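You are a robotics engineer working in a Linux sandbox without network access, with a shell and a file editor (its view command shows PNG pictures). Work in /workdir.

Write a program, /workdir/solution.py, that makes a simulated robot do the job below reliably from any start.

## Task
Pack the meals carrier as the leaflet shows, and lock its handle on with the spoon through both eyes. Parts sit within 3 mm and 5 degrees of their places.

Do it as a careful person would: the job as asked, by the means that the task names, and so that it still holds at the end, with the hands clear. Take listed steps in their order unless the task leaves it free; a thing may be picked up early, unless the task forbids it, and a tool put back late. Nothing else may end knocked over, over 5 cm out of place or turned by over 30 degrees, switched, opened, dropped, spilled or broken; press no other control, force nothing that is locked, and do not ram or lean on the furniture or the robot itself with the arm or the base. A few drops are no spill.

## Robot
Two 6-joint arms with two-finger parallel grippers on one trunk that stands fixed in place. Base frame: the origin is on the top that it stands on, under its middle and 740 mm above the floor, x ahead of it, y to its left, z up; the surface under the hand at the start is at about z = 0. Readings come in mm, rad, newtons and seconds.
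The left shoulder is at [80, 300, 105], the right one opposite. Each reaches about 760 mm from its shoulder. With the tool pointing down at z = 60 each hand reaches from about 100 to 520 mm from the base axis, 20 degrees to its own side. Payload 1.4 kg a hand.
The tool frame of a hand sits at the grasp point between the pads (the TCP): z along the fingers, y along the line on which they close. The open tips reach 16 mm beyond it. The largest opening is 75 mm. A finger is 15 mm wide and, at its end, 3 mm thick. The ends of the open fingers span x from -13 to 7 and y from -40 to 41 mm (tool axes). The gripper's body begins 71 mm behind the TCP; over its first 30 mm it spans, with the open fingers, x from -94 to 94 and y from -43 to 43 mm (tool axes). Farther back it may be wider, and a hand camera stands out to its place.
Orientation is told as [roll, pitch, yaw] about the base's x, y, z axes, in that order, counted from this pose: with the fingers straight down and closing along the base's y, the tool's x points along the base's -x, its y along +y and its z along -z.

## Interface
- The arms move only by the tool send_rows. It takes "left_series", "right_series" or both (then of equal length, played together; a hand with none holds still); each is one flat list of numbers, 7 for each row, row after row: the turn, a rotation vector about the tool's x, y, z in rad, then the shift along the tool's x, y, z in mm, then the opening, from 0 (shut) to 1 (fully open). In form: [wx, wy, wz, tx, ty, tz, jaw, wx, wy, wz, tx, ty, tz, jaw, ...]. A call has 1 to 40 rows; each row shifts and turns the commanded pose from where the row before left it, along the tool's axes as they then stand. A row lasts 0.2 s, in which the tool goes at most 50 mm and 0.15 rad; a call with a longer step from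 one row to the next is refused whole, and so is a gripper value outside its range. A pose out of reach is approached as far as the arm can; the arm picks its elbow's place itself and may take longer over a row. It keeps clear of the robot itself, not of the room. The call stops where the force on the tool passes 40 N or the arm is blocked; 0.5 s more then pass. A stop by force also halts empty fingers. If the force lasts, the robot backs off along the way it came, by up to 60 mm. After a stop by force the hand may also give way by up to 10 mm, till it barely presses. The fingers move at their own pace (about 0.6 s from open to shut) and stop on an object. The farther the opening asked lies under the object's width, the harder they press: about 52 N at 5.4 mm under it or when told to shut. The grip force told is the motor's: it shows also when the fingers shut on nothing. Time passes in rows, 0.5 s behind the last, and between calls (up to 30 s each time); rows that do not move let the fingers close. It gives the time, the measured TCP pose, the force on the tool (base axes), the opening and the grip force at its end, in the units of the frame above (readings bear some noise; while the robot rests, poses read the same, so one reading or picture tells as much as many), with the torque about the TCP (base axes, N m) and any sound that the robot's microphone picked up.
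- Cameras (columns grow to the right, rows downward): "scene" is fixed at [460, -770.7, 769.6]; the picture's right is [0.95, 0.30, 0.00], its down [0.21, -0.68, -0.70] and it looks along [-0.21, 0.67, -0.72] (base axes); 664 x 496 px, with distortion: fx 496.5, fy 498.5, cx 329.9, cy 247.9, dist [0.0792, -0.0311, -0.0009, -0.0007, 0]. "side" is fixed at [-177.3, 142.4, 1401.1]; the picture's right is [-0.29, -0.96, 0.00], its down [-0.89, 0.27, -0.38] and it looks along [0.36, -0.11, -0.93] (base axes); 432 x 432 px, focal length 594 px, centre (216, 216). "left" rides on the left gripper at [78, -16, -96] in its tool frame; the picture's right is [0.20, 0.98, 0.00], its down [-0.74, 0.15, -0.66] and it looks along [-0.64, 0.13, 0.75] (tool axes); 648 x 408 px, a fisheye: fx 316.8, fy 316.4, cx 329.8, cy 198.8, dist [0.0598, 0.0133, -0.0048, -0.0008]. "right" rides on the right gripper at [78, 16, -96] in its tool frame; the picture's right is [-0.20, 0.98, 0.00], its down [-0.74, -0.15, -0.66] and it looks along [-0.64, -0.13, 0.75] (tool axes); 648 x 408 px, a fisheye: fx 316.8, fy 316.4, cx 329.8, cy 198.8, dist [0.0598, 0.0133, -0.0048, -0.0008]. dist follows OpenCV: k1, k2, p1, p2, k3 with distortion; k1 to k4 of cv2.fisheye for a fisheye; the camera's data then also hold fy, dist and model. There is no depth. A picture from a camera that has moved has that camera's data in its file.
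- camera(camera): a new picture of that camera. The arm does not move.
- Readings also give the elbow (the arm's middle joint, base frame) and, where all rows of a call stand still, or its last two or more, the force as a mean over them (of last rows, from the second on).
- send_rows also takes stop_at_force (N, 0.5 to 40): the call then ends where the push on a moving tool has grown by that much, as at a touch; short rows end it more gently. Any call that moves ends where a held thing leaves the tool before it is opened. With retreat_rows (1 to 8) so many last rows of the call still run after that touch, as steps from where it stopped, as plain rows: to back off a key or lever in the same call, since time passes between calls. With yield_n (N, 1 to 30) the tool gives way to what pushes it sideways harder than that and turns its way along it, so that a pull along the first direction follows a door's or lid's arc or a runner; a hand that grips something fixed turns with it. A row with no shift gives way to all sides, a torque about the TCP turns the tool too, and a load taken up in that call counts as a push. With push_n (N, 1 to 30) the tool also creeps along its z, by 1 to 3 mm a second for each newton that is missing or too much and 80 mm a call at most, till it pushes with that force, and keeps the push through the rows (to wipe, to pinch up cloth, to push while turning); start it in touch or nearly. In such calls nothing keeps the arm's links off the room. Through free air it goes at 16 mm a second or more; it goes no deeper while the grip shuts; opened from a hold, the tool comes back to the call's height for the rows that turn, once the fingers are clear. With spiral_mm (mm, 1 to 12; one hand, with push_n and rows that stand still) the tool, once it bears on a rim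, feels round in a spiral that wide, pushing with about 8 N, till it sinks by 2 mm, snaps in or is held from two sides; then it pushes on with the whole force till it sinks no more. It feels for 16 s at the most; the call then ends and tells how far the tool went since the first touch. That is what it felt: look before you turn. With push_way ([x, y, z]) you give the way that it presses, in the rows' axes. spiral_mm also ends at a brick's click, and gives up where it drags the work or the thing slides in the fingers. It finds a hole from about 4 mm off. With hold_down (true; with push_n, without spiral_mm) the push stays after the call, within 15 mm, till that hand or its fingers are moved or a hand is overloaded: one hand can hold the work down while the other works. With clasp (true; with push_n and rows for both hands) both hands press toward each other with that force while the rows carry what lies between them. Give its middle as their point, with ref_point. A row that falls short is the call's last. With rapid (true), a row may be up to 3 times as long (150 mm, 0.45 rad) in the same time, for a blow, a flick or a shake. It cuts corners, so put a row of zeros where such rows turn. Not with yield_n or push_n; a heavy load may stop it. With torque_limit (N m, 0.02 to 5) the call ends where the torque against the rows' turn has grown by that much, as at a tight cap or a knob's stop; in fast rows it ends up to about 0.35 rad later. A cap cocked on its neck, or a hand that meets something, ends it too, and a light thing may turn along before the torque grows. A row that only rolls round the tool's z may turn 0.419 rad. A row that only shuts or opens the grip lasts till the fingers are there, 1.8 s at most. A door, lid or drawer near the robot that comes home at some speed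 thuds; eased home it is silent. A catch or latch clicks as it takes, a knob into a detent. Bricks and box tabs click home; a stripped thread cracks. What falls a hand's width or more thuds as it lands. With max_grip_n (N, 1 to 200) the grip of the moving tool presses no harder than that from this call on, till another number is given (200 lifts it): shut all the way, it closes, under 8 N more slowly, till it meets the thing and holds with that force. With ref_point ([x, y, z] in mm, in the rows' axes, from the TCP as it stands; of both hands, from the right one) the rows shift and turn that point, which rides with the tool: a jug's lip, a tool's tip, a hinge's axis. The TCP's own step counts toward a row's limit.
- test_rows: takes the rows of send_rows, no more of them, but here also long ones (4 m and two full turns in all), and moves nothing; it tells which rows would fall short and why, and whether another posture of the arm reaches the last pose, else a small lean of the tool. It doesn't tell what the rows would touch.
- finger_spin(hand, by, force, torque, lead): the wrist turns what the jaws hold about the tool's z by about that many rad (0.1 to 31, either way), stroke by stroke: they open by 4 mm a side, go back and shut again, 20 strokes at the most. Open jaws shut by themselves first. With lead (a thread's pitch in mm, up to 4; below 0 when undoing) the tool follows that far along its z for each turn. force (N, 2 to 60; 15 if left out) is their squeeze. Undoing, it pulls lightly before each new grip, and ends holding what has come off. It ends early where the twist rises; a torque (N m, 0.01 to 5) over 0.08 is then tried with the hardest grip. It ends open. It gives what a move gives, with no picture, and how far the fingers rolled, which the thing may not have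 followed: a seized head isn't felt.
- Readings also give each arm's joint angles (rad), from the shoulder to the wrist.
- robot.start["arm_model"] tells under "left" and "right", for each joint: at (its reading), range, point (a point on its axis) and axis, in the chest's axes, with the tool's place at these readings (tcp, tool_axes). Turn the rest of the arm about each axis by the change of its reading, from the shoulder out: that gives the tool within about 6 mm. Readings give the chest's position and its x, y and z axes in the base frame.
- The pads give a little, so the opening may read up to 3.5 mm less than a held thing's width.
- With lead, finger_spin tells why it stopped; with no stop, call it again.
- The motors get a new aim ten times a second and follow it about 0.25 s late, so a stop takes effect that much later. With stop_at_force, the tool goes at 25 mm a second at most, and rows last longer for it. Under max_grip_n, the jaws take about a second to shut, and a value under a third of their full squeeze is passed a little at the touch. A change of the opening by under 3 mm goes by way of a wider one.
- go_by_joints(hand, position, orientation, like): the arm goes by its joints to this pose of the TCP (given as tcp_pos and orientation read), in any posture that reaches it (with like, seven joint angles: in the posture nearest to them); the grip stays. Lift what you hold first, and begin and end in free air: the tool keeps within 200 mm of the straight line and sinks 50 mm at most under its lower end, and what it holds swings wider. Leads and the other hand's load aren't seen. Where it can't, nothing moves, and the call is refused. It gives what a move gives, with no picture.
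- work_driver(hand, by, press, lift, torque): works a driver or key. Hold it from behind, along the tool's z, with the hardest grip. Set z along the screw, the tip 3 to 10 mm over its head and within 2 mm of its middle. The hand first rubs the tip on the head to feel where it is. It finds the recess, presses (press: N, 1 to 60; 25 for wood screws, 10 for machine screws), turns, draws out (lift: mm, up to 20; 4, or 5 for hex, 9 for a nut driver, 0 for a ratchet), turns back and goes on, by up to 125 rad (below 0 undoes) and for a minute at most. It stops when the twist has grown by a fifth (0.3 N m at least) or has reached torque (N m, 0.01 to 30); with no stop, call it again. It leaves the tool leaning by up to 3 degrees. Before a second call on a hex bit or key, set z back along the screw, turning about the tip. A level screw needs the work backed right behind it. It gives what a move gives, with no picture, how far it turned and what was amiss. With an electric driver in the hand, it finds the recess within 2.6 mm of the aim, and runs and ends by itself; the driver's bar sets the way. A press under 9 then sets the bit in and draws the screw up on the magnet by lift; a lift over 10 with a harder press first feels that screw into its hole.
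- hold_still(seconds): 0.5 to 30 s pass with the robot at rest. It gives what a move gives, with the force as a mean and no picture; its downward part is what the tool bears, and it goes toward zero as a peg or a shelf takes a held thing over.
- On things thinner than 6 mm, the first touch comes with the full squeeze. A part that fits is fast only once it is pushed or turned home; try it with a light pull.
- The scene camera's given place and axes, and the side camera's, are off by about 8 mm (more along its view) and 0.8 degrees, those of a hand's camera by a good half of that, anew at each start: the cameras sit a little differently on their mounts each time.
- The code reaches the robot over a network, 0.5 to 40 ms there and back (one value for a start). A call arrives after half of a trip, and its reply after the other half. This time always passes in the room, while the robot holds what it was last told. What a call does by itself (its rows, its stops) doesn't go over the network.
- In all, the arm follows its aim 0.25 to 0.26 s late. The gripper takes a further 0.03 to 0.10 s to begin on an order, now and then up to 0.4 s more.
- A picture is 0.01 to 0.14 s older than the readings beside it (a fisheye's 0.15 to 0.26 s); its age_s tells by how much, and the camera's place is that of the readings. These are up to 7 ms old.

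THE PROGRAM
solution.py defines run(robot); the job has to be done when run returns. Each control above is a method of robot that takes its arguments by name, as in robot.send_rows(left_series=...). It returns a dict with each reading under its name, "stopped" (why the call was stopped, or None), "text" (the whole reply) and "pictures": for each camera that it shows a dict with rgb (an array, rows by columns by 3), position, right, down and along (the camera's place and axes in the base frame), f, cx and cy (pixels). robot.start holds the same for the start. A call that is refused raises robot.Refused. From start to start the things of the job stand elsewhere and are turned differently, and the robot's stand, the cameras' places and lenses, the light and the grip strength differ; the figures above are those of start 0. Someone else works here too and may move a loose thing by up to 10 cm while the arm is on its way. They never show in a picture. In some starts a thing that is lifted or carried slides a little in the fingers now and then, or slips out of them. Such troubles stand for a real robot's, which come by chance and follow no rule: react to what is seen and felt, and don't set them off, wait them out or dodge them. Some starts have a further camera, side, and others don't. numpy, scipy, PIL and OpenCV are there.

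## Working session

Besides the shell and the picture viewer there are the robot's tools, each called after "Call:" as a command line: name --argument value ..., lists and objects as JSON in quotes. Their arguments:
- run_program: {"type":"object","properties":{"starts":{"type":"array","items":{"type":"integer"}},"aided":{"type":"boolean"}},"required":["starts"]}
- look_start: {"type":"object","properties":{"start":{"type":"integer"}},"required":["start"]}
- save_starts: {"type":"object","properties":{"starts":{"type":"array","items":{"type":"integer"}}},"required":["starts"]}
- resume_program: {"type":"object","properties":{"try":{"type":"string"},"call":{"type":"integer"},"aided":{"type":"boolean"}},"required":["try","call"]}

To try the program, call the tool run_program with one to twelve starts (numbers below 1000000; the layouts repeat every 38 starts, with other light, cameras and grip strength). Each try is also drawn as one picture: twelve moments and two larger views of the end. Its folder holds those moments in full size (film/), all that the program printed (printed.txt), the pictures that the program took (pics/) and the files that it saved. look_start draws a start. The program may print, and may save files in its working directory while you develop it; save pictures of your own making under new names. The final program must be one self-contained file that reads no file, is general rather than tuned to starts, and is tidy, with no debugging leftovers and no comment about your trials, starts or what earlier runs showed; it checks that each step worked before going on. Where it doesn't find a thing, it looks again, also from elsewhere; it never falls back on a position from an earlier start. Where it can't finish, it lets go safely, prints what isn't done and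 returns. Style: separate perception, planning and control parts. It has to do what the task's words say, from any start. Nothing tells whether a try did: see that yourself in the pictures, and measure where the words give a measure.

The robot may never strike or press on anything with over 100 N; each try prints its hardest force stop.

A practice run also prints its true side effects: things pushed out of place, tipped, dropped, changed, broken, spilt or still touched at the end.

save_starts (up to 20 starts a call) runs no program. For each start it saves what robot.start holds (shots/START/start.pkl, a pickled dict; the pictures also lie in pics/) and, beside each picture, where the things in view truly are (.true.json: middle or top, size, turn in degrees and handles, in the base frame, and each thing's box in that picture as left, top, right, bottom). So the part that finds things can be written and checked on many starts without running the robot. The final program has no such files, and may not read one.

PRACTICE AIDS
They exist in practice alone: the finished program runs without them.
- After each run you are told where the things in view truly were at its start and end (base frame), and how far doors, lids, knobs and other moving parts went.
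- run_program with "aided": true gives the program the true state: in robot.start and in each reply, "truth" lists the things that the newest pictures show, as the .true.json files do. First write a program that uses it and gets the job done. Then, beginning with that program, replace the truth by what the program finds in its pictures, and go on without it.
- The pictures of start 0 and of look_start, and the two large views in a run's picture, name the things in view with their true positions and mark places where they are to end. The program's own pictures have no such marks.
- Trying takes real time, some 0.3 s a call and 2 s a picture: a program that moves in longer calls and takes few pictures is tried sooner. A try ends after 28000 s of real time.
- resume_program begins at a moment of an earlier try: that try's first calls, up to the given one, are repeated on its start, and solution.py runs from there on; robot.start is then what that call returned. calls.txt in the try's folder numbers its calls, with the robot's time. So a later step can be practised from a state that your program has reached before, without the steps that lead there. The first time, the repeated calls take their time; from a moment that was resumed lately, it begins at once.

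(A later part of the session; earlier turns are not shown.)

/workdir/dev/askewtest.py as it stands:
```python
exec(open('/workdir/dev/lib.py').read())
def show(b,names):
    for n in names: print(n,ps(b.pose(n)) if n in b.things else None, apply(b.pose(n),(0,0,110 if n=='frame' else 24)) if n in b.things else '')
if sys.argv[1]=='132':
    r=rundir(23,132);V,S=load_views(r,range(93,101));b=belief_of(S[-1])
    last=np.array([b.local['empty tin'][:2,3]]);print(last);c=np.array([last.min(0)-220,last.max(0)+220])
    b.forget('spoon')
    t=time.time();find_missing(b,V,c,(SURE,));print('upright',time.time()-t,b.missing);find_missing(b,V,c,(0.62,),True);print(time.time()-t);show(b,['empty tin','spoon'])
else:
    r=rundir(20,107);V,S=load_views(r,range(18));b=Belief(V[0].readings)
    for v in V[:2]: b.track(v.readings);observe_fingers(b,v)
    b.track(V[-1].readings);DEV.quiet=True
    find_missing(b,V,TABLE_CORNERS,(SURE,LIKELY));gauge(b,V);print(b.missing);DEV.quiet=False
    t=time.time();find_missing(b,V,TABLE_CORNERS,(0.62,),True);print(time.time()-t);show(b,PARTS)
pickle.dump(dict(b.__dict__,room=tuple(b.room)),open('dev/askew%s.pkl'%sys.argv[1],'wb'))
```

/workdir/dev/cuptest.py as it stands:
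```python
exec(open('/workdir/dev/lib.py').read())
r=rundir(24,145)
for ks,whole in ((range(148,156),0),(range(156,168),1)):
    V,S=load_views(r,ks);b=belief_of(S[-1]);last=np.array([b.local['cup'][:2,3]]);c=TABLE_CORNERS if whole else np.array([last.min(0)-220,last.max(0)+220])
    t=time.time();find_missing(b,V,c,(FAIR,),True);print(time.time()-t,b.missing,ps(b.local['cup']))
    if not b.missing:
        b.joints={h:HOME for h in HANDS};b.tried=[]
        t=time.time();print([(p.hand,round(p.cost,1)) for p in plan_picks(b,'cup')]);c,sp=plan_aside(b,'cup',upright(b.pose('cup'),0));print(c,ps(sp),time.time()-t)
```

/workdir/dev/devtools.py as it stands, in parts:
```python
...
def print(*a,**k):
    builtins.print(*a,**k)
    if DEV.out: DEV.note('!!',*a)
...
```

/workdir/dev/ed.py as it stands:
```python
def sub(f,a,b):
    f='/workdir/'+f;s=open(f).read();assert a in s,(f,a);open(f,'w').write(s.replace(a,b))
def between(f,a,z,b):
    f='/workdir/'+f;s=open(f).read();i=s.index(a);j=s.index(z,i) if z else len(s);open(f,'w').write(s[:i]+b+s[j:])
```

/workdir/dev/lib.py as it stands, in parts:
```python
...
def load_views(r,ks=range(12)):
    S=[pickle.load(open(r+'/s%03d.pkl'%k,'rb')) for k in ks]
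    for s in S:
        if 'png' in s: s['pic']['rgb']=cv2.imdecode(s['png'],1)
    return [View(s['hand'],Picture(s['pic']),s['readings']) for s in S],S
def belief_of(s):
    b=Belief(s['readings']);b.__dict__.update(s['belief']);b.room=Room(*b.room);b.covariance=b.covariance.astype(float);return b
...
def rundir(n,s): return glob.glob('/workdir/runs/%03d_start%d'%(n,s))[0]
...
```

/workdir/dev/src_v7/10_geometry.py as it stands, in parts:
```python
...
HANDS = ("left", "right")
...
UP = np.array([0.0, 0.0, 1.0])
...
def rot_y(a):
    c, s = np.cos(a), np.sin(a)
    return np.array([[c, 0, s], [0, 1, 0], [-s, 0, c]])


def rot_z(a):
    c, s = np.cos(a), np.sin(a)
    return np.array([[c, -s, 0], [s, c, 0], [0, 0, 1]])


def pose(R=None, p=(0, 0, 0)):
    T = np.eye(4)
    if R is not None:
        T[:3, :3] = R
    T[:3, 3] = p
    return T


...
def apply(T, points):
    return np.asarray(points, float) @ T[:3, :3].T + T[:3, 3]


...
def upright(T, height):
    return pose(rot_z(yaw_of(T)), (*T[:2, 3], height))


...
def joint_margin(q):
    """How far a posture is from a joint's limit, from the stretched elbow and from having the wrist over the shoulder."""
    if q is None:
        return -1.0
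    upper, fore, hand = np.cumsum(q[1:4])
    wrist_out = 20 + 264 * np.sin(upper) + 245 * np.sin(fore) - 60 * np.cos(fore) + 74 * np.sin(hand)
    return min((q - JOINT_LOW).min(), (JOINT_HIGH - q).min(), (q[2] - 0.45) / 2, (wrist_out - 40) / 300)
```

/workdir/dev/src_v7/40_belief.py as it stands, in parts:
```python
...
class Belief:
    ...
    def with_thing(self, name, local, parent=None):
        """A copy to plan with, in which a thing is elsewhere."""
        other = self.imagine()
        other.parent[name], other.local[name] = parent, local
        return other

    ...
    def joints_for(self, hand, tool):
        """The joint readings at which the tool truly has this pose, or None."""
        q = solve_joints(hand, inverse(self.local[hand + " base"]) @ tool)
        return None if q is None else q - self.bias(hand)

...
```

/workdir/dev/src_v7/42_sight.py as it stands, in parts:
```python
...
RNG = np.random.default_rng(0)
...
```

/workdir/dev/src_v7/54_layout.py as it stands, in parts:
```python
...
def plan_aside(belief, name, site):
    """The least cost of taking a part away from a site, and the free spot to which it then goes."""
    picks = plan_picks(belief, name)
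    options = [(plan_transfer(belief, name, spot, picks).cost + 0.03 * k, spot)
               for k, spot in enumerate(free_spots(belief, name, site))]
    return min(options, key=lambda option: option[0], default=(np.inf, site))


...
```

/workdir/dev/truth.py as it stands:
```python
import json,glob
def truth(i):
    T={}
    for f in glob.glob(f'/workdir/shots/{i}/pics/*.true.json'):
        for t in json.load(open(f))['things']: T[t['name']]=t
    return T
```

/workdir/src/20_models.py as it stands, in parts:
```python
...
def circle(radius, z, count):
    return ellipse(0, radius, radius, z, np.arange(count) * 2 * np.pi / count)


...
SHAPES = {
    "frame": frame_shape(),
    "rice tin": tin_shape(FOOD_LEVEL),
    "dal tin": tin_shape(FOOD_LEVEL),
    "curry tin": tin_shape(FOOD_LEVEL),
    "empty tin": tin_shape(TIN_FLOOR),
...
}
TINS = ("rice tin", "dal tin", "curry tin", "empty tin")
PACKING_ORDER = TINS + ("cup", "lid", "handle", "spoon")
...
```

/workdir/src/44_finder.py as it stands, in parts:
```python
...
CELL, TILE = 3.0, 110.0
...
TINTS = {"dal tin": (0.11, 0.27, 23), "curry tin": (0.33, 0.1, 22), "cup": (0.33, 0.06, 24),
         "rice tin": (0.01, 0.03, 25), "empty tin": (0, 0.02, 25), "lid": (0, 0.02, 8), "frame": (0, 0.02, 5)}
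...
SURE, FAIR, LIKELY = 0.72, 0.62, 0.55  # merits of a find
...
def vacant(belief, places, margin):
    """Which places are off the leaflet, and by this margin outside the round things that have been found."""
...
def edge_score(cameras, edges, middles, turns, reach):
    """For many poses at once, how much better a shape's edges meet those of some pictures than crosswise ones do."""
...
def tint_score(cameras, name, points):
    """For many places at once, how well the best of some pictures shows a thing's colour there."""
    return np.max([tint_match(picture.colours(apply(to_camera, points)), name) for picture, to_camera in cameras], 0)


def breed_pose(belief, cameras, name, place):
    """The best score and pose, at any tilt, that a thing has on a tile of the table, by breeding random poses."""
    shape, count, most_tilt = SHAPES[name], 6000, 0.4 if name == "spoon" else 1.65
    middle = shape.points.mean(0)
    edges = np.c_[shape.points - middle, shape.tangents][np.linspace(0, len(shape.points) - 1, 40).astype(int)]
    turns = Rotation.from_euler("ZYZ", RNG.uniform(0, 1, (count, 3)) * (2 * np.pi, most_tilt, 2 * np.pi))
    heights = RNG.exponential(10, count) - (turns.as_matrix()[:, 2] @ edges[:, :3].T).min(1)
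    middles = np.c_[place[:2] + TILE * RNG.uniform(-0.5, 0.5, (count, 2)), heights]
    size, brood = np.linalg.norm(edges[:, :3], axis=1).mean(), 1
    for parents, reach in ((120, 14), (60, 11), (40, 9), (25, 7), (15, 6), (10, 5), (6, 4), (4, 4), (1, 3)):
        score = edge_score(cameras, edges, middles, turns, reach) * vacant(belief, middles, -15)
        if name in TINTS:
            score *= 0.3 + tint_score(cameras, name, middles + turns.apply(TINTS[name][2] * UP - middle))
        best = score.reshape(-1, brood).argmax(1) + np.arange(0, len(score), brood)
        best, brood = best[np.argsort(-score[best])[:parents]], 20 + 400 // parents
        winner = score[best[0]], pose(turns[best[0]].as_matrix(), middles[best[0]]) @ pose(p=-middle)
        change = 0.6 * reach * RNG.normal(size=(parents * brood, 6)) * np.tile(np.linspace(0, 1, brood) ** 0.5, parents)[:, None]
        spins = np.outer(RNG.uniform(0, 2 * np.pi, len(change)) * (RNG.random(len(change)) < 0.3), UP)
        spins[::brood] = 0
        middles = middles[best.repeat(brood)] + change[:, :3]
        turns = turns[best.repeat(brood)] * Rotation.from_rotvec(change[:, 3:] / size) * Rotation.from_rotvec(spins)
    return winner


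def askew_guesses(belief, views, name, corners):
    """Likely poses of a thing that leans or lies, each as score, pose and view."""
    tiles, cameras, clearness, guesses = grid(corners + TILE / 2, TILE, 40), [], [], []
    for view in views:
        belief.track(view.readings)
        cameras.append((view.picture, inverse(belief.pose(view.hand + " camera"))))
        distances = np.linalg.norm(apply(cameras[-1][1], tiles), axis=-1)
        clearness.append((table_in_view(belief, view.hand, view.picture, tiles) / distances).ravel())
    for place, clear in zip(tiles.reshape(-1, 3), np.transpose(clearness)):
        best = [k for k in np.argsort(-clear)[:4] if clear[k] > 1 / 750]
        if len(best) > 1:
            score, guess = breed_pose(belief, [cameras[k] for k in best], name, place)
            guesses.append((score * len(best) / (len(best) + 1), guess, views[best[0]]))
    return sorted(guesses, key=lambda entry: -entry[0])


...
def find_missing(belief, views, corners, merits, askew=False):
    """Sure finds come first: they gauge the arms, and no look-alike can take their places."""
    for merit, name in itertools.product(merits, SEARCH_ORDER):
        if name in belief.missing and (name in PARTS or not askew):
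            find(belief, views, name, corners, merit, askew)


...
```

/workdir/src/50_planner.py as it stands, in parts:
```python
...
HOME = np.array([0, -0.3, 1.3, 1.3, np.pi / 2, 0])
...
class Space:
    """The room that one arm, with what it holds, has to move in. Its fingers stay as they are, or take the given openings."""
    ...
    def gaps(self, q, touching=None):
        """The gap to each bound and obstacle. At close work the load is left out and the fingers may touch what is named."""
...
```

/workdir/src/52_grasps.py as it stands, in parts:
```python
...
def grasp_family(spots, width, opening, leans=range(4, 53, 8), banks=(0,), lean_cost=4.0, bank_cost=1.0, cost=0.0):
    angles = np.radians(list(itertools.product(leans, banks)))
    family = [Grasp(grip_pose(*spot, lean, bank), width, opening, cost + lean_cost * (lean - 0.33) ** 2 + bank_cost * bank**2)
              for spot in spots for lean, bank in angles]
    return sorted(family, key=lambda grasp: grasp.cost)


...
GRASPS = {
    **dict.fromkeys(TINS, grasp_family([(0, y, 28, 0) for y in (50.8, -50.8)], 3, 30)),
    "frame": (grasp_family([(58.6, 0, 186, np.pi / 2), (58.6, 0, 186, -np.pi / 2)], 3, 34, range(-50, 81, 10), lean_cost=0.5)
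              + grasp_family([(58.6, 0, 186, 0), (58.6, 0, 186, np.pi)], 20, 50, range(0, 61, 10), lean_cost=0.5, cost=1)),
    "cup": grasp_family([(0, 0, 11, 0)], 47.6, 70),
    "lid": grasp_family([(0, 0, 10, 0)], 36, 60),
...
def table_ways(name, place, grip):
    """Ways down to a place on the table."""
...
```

```bash
cd /workdir && export OMP_NUM_THREADS=1 OPENBLAS_NUM_THREADS=1; python - <<'E'
exec(open('/workdir/dev/ed.py').read())
between('src/44_finder.py','def breed_pose(','def askew_guesses','''def breed_pose(belief, cameras, name, place):
    """The best score and pose, at any tilt, that a thing has on a tile of the table, by breeding random poses."""
    shape, count, most_tilt = SHAPES[name], 6000, 0.4 if name == "spoon" else 1.65
    edges = np.vstack([np.c_[shape.points, shape.tangents], *[CUP_FOOT] * (name == "cup")])
    middle = edges[:, :3].mean(0)
    edges = edges[np.linspace(0, len(edges) - 1, 40).astype(int)] - (*middle, 0, 0, 0)

    def resting_heights(turns):
        return -(turns.as_matrix()[:, 2] @ edges[:, :3].T).min(1)

    turns = Rotation.from_euler("ZYZ", RNG.uniform(0, 1, (count, 3)) * (2 * np.pi, most_tilt, 2 * np.pi))
    middles = np.c_[place[:2] + TILE * RNG.uniform(-0.5, 0.5, (count, 2)), resting_heights(turns) + RNG.exponential(7, count)]
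    size, brood = np.linalg.norm(edges[:, :3], axis=1).mean(), 1
    for parents, reach in ((120, 14), (60, 11), (40, 9), (25, 7), (15, 6), (10, 5), (6, 4), (4, 4), (1, 3)):
        reach = min(reach, 0.3 * size)
        score = edge_score(cameras, edges, middles, turns, reach) * vacant(belief, middles, -15)
        score /= 1 + ((middles[:, 2] - resting_heights(turns)) / (2 * size)) ** 2
        if name in TINTS:
            score *= 0.3 + tint_score(cameras, name, middles + turns.apply(TINTS[name][2] * UP - middle))
        best = score.reshape(-1, brood).argmax(1) + np.arange(0, len(score), brood)
        best, brood = best[np.argsort(-score[best])[:parents]], 20 + 400 // parents
        winner = score[best[0]], pose(turns[best[0]].as_matrix(), middles[best[0]]) @ pose(p=-middle)
        change = 0.6 * reach * RNG.normal(size=(parents * brood, 6)) * np.tile(np.linspace(0, 1, brood) ** 0.5, parents)[:, None]
        spins = np.outer(RNG.uniform(0, 2 * np.pi, len(change)) * (RNG.random(len(change)) < 0.3), UP)
        spins[::brood] = 0
        middles = middles[best.repeat(brood)] + change[:, :3]
        turns = turns[best.repeat(brood)] * Rotation.from_rotvec(change[:, 3:] / size) * Rotation.from_rotvec(spins)
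    return winner


''')
sub('src/20_models.py','''TINS = (''','''CUP_FOOT = circle(23, 1, 80)  # too round an edge to measure by
TINS = (''')
E
python dev/cuptest.py; python dev/askewtest.py 132 | tail -9; python dev/askewtest.py 107 | grep -v "guess rice" | head -5
```

```text
  guess cup s0.41 (167,30) m0.83 t0.44 f-0.94/91
7.537557363510132 [] [166.3 29.6 20.1 | -54.0 -18.4 y-65.1]
[]
inf [240.0 -85.0 0.0 | 0.0 0.0 y-65.1] 0.21344327926635742
  guess cup s0.37 (163,33) m0.00 t0.15 f-0.89/39
  guess cup s0.31 (376,-708) m0.00 t0.00 f-0.89/16
  guess cup s0.31 (164,33) m0.00 t0.16 f-0.81/52
  guess cup s0.21 (70,-522) m0.00 t0.11 f-0.84/28
  guess cup s0.20 (457,88) m0.00 t0.07 f-1.53/19
  guess cup s0.17 (166,-603) m0.00 t0.00 f-0.50/40
32.266968965530396 ['cup'] [313.2 58.8 136.1 | 0.0 0.0 y-14.9]
  guess empty tin s0.61 (493,-118) m0.71 t0.90 f1.51/39
  guess empty tin s0.31 (628,-246) m0.00 t0.00 f-1.03/17
  guess empty tin s0.31 (438,40) m0.00 t0.00 f-0.98/2
  guess empty tin s0.30 (432,-209) m0.00 t0.00
  guess empty tin s0.28 (462,34) m0.00
  guess empty tin s0.28 (435,77) m0.00 t0.00 f-1.01/1
17.036463499069214
empty tin [496.4 -119.3 11.5 | 0.3 16.0 y-179.8] [ 496.5  -112.56   34.5 ]
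spoon [500.2 -217.5 -8.9 | 3.9 9.7 y-112.0] [ 501.83 -213.41   14.66]
['frame', 'rice tin']
  guess frame s0.48 (177,428) m0.76 t0.98 f0.03/70
78.34888052940369
frame [177.2 429.0 43.9 | 4.3 -44.7 y162.7] [185.43 343.18 112.31]
rice tin None 
```

```bash
cd /workdir && export OMP_NUM_THREADS=1 OPENBLAS_NUM_THREADS=1; python - <<'E'
exec(open('/workdir/dev/lib.py').read())
r=rundir(24,145)
V,S=load_views(r,range(148,156));b=belief_of(S[-1]);last=np.array([b.local['cup'][:2,3]]);c=np.array([last.min(0)-220,last.max(0)+220])
find_missing(b,V,c,(FAIR,),True);b.joints={h:HOME for h in HANDS};b.tried=[]
T0=b.pose('cup')
for lean in (36,44,52,60,68):
    g=grasp_family([(0,0,11,0)],47.6,70,[lean])[0]
    for hand in HANDS:
        sp=Space(b,hand,(47.6,70));best=None
        for _,way in table_ways('cup',T0,g.grip):
            tool=way[-1]@g.grip
            if best is None or tool[2,2]<best[0]: best=tool[2,2],way
        qs=[b.joints_for(hand,T@g.grip) for T in best[1]]
        print(lean,hand,[(None if q is None else (round(float(joint_margin(q)),2),round(float(sp.gaps(q,['cup']).min()),1),int(sp.gaps(q,['cup']).argmin()))) for q in qs],qs[1])
# how often is a lying cup recoverable?
ok=0;n=0
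for x,y in ((200,0),(300,-200),(420,250),(200,-150)):
  for yaw in range(0,360,60):
    T=pose(rot_z(np.radians(yaw))@rot_y(np.pi/2),(x,y,23.8));bb=b.with_thing('cup',T)
    c,sp=plan_aside(bb,'cup',upright(T,0));print('%.1f'%c,end=' ')
  print()
E
```

```text
  guess cup s0.41 (167,30) m0.83 t0.44 f-0.94/91
36 left [(-0.04, -57.5, 15), (0.3, -60.2, 15)] [ 1.77  0.61  1.8   1.24  2.26 -0.86]
36 right [(0.62, -57.5, 15), (0.4, -66.3, 15)] [ 1.86  0.27  2.3   0.41  2.4  -1.66]
44 left [(0.04, -55.8, 15), (0.37, -59.4, 15)] [ 1.74  0.51  1.84  1.17  2.16 -0.96]
44 right [(0.54, -55.8, 15), (0.35, -54.7, 15)] [ 1.81  0.2   2.28  0.46  2.25 -1.71]
52 left [(0.1, -58.6, 15), (0.43, -43.6, 15)] [ 1.69  0.42  1.88  1.11  2.06 -1.05]
52 right [(0.46, -53.7, 15), (0.29, -44.5, 15)] [ 1.76  0.15  2.25  0.53  2.11 -1.77]
60 left [(0.16, -57.2, 15), (0.48, -31.2, 15)] [ 1.64  0.34  1.91  1.06  1.95 -1.14]
60 right [(0.38, -58.0, 15), (0.23, -31.2, 15)] [ 1.69  0.12  2.21  0.59  1.96 -1.83]
68 left [(0.21, -44.6, 15), (0.51, -23.7, 15)] [ 1.57  0.28  1.94  1.03  1.83 -1.22]
68 right [(0.31, -47.5, 15), (0.16, -23.7, 15)] [ 1.62  0.12  2.15  0.67  1.81 -1.9 ]
inf inf inf inf inf 2.6 
inf 8.3 4.2 inf inf inf 
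inf inf inf 7.8 inf inf 
inf inf 7.3 inf inf 2.1 
```

```bash
cd /workdir && export OMP_NUM_THREADS=1 OPENBLAS_NUM_THREADS=1; python - <<'E'
exec(open('/workdir/dev/lib.py').read())
r=rundir(24,145)
V,S=load_views(r,[155]);b=belief_of(S[-1]);b.joints={h:HOME for h in HANDS};b.tried=[]
GRASPS['cup']=grasp_family([(0,0,11,0)],47.6,70,range(4,77,8))
print({n:b.pose(n)[:2,3].round() for n in b.things})
for x,y in ((200,0),(300,-200),(420,250),(200,-150),(450,-50)):
  for yaw in range(0,360,45):
    T=pose(rot_z(np.radians(yaw))@rot_y(np.pi/2),(x,y,23.8));bb=b.with_thing('cup',T)
    c,sp=plan_aside(bb,'cup',upright(T,0));print('%.1f'%c,end=' ')
  print()
E
```

```text
{'frame': array([313.,  50.]), 'rice tin': array([314.,  49.]), 'dal tin': array([313.,  50.]), 'curry tin': array([313.,  50.]), 'empty tin': array([312.,  49.]), 'lid': array([519., 581.]), 'handle': array([388., 389.]), 'spoon': array([456.,  86.]), 'rest': array([455.,  89.]), 'leaflet': array([658., 282.])}
inf inf inf inf inf inf inf 4.1 
inf 7.5 inf 2.3 inf inf inf 5.5 
inf inf inf inf 7.9 inf inf inf 
inf inf inf inf inf inf 4.4 2.4 
inf inf inf inf inf 6.7 2.6 inf 
```

```bash
cd /workdir && sed -n 110,200p src/10_geometry.py; sed -n 100,200p src/30_pictures.py; awk 'length>125 {print FILENAME": "FNR": "length}' src/*.py | wc -l;  awk 'length>120 {print FILENAME": "FNR": "length}' src/*.py | wc -l
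```

```text
    A[:3, :3] = A[3:, 3:] = T[:3, :3]
    A[:3, 3:] = skew(T[:3, 3]) @ T[:3, :3]
    return A


def gap_between(A, B):
    """Distance and angle between two poses."""
    cosine = (np.sum(A[:3, :3] * B[:3, :3]) - 1) / 2
    return np.linalg.norm(A[:3, 3] - B[:3, 3]), np.arccos(np.clip(cosine, -1, 1))


def blend(A, B, t):
    R = A[:3, :3] @ rot(t * rotvec(A[:3, :3].T @ B[:3, :3]))
    return pose(R, A[:3, 3] + t * (B[:3, 3] - A[:3, 3]))


def straight(A, B, step, turn=0.1):
    """Poses along the straight way from A (left out) to B."""
    distance, angle = gap_between(A, B)
    count = max(1, int(np.ceil(max(distance / step, angle / turn))))
    return [blend(A, B, k / count) for k in range(1, count + 1)]


def arm_base(hand):
    return np.array([60.0, 300.0 * SIDE[hand], 105.0])


def link_poses(hand, q):
    """Poses of the six links and of the tool."""
    s = SIDE[hand]
    steps = (
        pose(rot_z(-s * q[0]), arm_base(hand)),
        pose(rot_y(q[1]), (20, 0, 0)),
        pose(rot_y(q[2]), (0, 0, 264)),
        pose(rot_y(q[3]), (-60, 0, 245)),
        pose(rot_x(-s * (q[4] - np.pi / 2)), (0, 0, 74)),
        pose(rot_z(-s * q[5])),
        shift(44, 0, 166.3),
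    )
    return list(itertools.accumulate(steps, np.matmul))


def tool_pose(hand, q):
    return link_poses(hand, q)[-1]


def joint_twists(hand, q):
    """Base-frame twist of the tool for a unit turn of each joint (6 x 6)."""
    s, links = SIDE[hand], link_poses(hand, q)
    columns = zip(links, (2, 1, 1, 1, 0, 2), (-s, 1, 1, 1, -s, -s))
    axes = np.array([T[:3, k] * sign for T, k, sign in columns])
    origins = np.array([T[:3, 3] for T in links[:6]])
    return np.hstack([np.cross(origins, axes), axes]).T


def solve_joints(hand, T):
    """Elbow-up joint angles of a tool pose, limits unchecked; None beyond the arm's length."""
    s = SIDE[hand]
    wrist = apply(T, (-44, 0, -166.3)) - arm_base(hand)
    swing = np.arctan2(wrist[1], wrist[0])
    R = rot_z(-swing) @ T[:3, :3]
    lean = -np.arcsin(np.clip(R[1, 2], -1, 1))
    pitch = np.arctan2(R[0, 2], R[2, 2]) % (2 * np.pi)
    roll = yaw_of(rot_x(-lean) @ rot_y(-pitch) @ R)
    out = np.hypot(wrist[0], wrist[1]) - 20 - 74 * np.sin(pitch)
    up = wrist[2] - 74 * np.cos(pitch)
    upper, fore = 264.0, np.hypot(60, 245)
    cosine = (out**2 + up**2 - upper**2 - fore**2) / (2 * upper * fore)
    if abs(cosine) > 0.99:
        return None
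    bend = np.arccos(cosine)
    shoulder = np.arctan2(out, up) - np.arctan2(fore * np.sin(bend), upper + fore * cosine)
    elbow = bend + np.arctan2(60, 245)
    return np.array([-s * swing, shoulder, elbow, pitch - shoulder - elbow, np.pi / 2 - s * lean, -s * roll])


def joint_margin(q):
    """How far a posture is from a joint's limit, from the stretched elbow and from having the wrist over the shoulder."""
    if q is None:
        return -1.0
    upper, fore, hand = np.cumsum(q[1:4])
    wrist_out = 20 + 264 * np.sin(upper) + 245 * np.sin(fore) - 60 * np.cos(fore) + 74 * np.sin(hand)
    return min((q - JOINT_LOW).min(), (JOINT_HIGH - q).min(), (q[2] - 0.45) / 2, (wrist_out - 40) / 300)


class Outline:
    """A shape's edge points as one picture shows them, with their change under a twist of the shape."""

    def __init__(self, picture, seen_pose, points, tangents):
        R, inside = seen_pose[:3, :3], apply(seen_pose, points)
        self.pixels = picture.project(inside)
        by_shift = np.stack([picture.project(inside + 0.01 * R[:, k]) - self.pixels for k in range(3)], -1) * 100
        self.flow = np.concatenate([by_shift, np.cross(points[:, None], by_shift)], -1)
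        self.normals = unit(np.einsum("nij,nj->ni", by_shift, tangents))[:, ::-1] * (1, -1)
        self.across = np.einsum("ni,nij->nj", self.normals, self.flow)


class Fit:
    """A shape matched to a picture's edges, starting from a Gaussian belief about its pose."""

    def __init__(self, picture, expected, covariance, visible_edges, rng):
        self.picture, self.expected, self.visible_edges = picture, expected, visible_edges
        values, vectors = np.linalg.eigh(covariance)
        self.root = vectors * np.sqrt(np.maximum(values, 1e-14))
        self.support, self.merit, self.count = 0.0, -np.inf, 0
        self.points, self.tangents = visible_edges(expected)
        if len(self.points) >= 16:
            for start in self._coarse_starts(rng):
                self._refine(start)

    def _pose_at(self, z):
        return self.expected @ exp_twist(self.root @ z)

    def _coarse_starts(self, rng):
        """Promising poses, in units of the belief's spread, by an annealed random search."""
        stride = max(1, len(self.points) // 90)
        points, tangents = self.points[::stride], self.tangents[::stride]

        def search(mean, root, count):
            outline = Outline(self.picture, self._pose_at(mean), points, tangents)
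            flow = outline.flow @ self.root
            reach = np.sqrt(np.mean(np.sum((flow @ root) ** 2, axis=(1, 2))))
            steps = rng.standard_normal((count, 6)) @ root.T
            pixels = outline.pixels + (steps @ flow.reshape(-1, 6).T).reshape(count, -1, 2)
            index = self.picture.index_of(pixels)
            score = self.picture.edge_nearness(index, outline.normals, np.clip(0.4 * reach, 2.5, 9)).mean(1)
            return mean + steps[np.argsort(0.004 * np.sum((mean + steps) ** 2, 1) - score)], flow, reach

        starts = [np.zeros(6)]
        if search(starts[0], np.eye(6), 1)[2] < 1.2:
            return starts
        ranked, flow, reach = search(starts[0], 1.3 * np.eye(6), 3000)
        for _ in range(3):
            mean, root = ranked[0], 0.45 * np.eye(6)
            apart = np.linalg.norm((ranked - mean) @ flow.reshape(-1, 6).T, axis=1) / np.sqrt(len(flow))
            ranked = ranked[apart > 0.4 * reach]
            for _ in range(5):
                elite, _, left = search(mean, root, 300)
                mean = elite[:12].mean(0)
                root = np.linalg.cholesky(np.cov(elite[:24].T) + 0.12 * root @ root.T)
                if left < 2.0:
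                    break
            starts.append(mean)
        return starts

    def _refine(self, z):
        """Robust Gauss-Newton steps; the result is kept if it is the best so far."""
        points, tangents = self.visible_edges(self._pose_at(z)) if z.any() else (self.points, self.tangents)
        if len(points) < 16:
            return
        glow = GLOW
        share = min(1.0, 30 / len(points)) / 0.35**2
        for spread in (2.0, 1.5, 1.1, 0.9, 0.8, 0.7):
            outline = Outline(self.picture, self._pose_at(z), points, tangents)
            offset, strength, contrast = self.picture.edges_across(outline.pixels, outline.normals, spread)
            trust = np.clip((strength - 2.0) / 5.0, 0, 1)
            weight = share * trust * np.maximum(0, 1 - ((offset + glow * contrast) / (2 * spread)) ** 2) ** 2
            # Bright faces look a little larger than they are: that glow is a seventh unknown.
            J = np.c_[outline.across @ self.root, -contrast]
            target = offset + J[:, :6] @ z
            prior = np.diag([1, 1, 1, 1, 1, 1, 6.0])
            solution = np.linalg.solve(J.T * weight @ J + prior, J.T * weight @ target + prior[6] * GLOW)
            z, glow = solution[:6], solution[6]
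        residual = target - J @ solution
        hits = np.clip(strength - 2.0, 0, 1.5) / 1.5 * np.exp(-0.5 * (residual / 0.7) ** 2)
        support = hits.sum() / max(len(points), 0.8 * len(self.points))
        merit = support - 0.004 * z @ z
        if merit > self.merit:
            J = np.c_[outline.across, -contrast]
            A, b = J.T * weight @ J, J.T * weight @ target
            A[6, 6] += prior[6, 6]
            b[6] += prior[6, 6] * GLOW
            self.information = A[:6, :6] - np.outer(A[:6, 6], A[6, :6]) / A[6, 6]
            self.pull = b[:6] - A[:6, 6] * b[6] / A[6, 6]
            self.support, self.merit, self.count = support, merit, len(points)
            self.surprise, self.pose = np.linalg.norm(z), self._pose_at(z)
            self.dbg = (points, outline, offset, residual, weight / share, contrast, glow, hits)  # DEV


15
41
```

```bash
cd /workdir; grep -n "told_pose\|\.surprise\|\.count\b\|fit\.pose\|\.merit" src/*.py | cut -c1-140; awk 'length>120 && !/# DEV$/ {print FILENAME":"FNR":"$0}' src/*.py | cut -c5-
```

```text
src/30_pictures.py:21:        self.told_pose = pose(left @ right, data["position"])
src/30_pictures.py:121:        self.support, self.merit, self.count = 0.0, -np.inf, 0
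src/30_pictures.py:184:        if merit > self.merit:
src/30_pictures.py:191:            self.support, self.merit, self.count = support, merit, len(points)
src/30_pictures.py:192:            self.surprise, self.pose = np.linalg.norm(z), self._pose_at(z)
10_geometry.py:187:    """How far a posture is from a joint's limit, from the stretched elbow and from having the wrist over the shoulder."""
20_models.py:146:    return Shape(edges, [Hull([(x, y, z) for x, y in shank for z in zs]), Box((64, 102), (-13, 13), zs)], 104, 2 * np.pi)
42_sight.py:63:    """Pinched at one end, the spoon slowly tips from its first hold: by the next look as much as by each of those so far."""
42_sight.py:70:    """Fit a thing to views in turn, allowing for a disturbance: the mean support, the fits and the belief after them."""
42_sight.py:81:    return sum(fit.support * len(fit.points) for fit in fits) / max(1, sum(len(fit.points) for fit in fits)), fits, trial
42_sight.py:85:    """Update the belief by a thing's edges in views of one moment: True if seen, False if missing, None if they can't tell."""
42_sight.py:87:        return max((explain(belief, order, name, size) for order in itertools.permutations(views)), key=lambda entry: entry[0])
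44_finder.py:10:SEARCH_ORDER = ("dal tin", "curry tin", "cup", "leaflet", "handle", "rest", "spoon", "frame", "lid", "empty tin", "rice tin")
44_finder.py:64:        headings = np.rint(np.arctan2(tangents[:, 1], tangents[:, 0]) / np.pi * EDGE_BINS) * (np.abs(tangents[:, 2]) < 0.99)
44_finder.py:182:        score += picture.edge_nearness(index, along @ QUARTER_TURN, reach) - 0.6 * picture.edge_nearness(index, along, reach)
44_finder.py:202:    middles = np.c_[place[:2] + TILE * RNG.uniform(-0.5, 0.5, (count, 2)), resting_heights(turns) + RNG.exponential(7, count)]
44_finder.py:213:        change = 0.6 * reach * RNG.normal(size=(parents * brood, 6)) * np.tile(np.linspace(0, 1, brood) ** 0.5, parents)[:, None]
50_planner.py:25:    """The room that one arm, with what it holds, has to move in. Its fingers stay as they are, or take the given openings."""
50_planner.py:55:        """The gap to each bound and obstacle. At close work the load is left out and the fingers may touch what is named."""
50_planner.py:107:        """Grow a tree, a list of branches, toward a posture: the branch that comes nearest, and whether it gets there."""
50_planner.py:148:        q = self.belief.joints_for(self.hand, shift(z=RNG.uniform(0, 150 * spread)) @ self.belief.links(self.hand, q)[-1])
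50_planner.py:155:                stretch, whole = self._stretch(corners[k], corners[far], free if far > k + 1 else lambda q: q is not None)
50_planner.py:174:                cramp = max(cramp, np.interp(margin, (0, 0.06, 0.2), (7, 1.4, 0)) + 0.2 * q[5] ** 2 + 4 * max(0, q[1] - 0.6))
50_planner.py:182:        return cramp + tight + sum(np.exp(-np.sum((q - end) ** 2) / 0.05) for hand, q in self.belief.tried if hand == self.hand)
50_planner.py:262:    """A posture that a free hand can get to now, for a second view of how things will lie at a point of a coming space."""
52_grasps.py:16:STANDS_ON = {"dal tin": "rice tin", "curry tin": "dal tin", "empty tin": "curry tin", "cup": "empty tin", "lid": "empty tin"}
52_grasps.py:17:LANDMARKS = {**{name: [below] for name, below in STANDS_ON.items()}, "rice tin": [], "handle": ["lid"], "spoon": ["lid", "handle"]}
52_grasps.py:31:    family = [Grasp(grip_pose(*spot, lean, bank), width, opening, cost + lean_cost * (lean - 0.33) ** 2 + bank_cost * bank**2)
52_grasps.py:39:    "frame": (grasp_family([(58.6, 0, 186, np.pi / 2), (58.6, 0, 186, -np.pi / 2)], 3, 34, range(-50, 81, 10), lean_cost=0.5)
52_grasps.py:40:              + grasp_family([(58.6, 0, 186, 0), (58.6, 0, 186, np.pi)], 20, 50, range(0, 61, 10), lean_cost=0.5, cost=1)),
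52_grasps.py:100:    """A gate on a straight way, so far before its end. The way goes on so far past the end, or with None stops at the gate."""
52_grasps.py:136:    return [passing + [gate_before(end, -UP, 7 if name == "lid" else 4, 2.2, PRESS, run_up=7 if name == "handle" else 14)]]
52_grasps.py:140:    """How far a part is from its seat in the frame, and the cup also from the middle of its tin, as a share of what may be."""
52_grasps.py:156:            ways = [(0, way_in(name, belief.pose("frame"), belief.local[name] @ turn, grasp.grip)) for turn in turns(name)]
52_grasps.py:177:    scene = belief.imagine(**{pick.hand: q, OTHER[pick.hand]: HOME}).with_thing(name, inverse(pick.grasp.grip), pick.hand)
54_layout.py:39:    places = np.array(list(itertools.product(range(150, 531, 15), np.arange(belief.room.right + 90, belief.room.left - 90, 15), [0])))
60_control.py:71:            turn, move = Rotation.from_matrix(step[:3, :3]).as_rotvec().round(4), step[:3, 3].round(1)  # as the robot rounds
60_control.py:89:            reply = self.robot.go_by_joints(hand=self.hand, position=command[:3, 3].tolist(), orientation=angles.tolist(),
60_control.py:108:        return np.clip(q + (self.trim - self._sag(q)) / (1 + self._lag(q) / MOST_LEAD), JOINT_LOW + 0.004, JOINT_HIGH - 0.004)
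60_control.py:134:        """Go straight to a true tool pose in short steps, checking where a point that rides with the tool has got to."""
70_job.py:14:        self.hold, self.attempts = None, 0  # how the last part lay in the fingers when they closed, and the gates tried since
70_job.py:34:        """Look with these hands. The named things have to show where they are believed to be, the others not to be gone."""
70_job.py:59:        return [name for name in belief.things if belief.parent[name] is None and gap_between(belief.pose(name), T)[0] < 280]
70_job.py:115:        """Creep up to a gate and go through it if the pictures show that it is met. Back off and try anew till it works."""
70_job.py:221:        """Put the part in the fingers on a free spot, by feel. If it has no way there as it lies now, it goes as it was gripped."""
```

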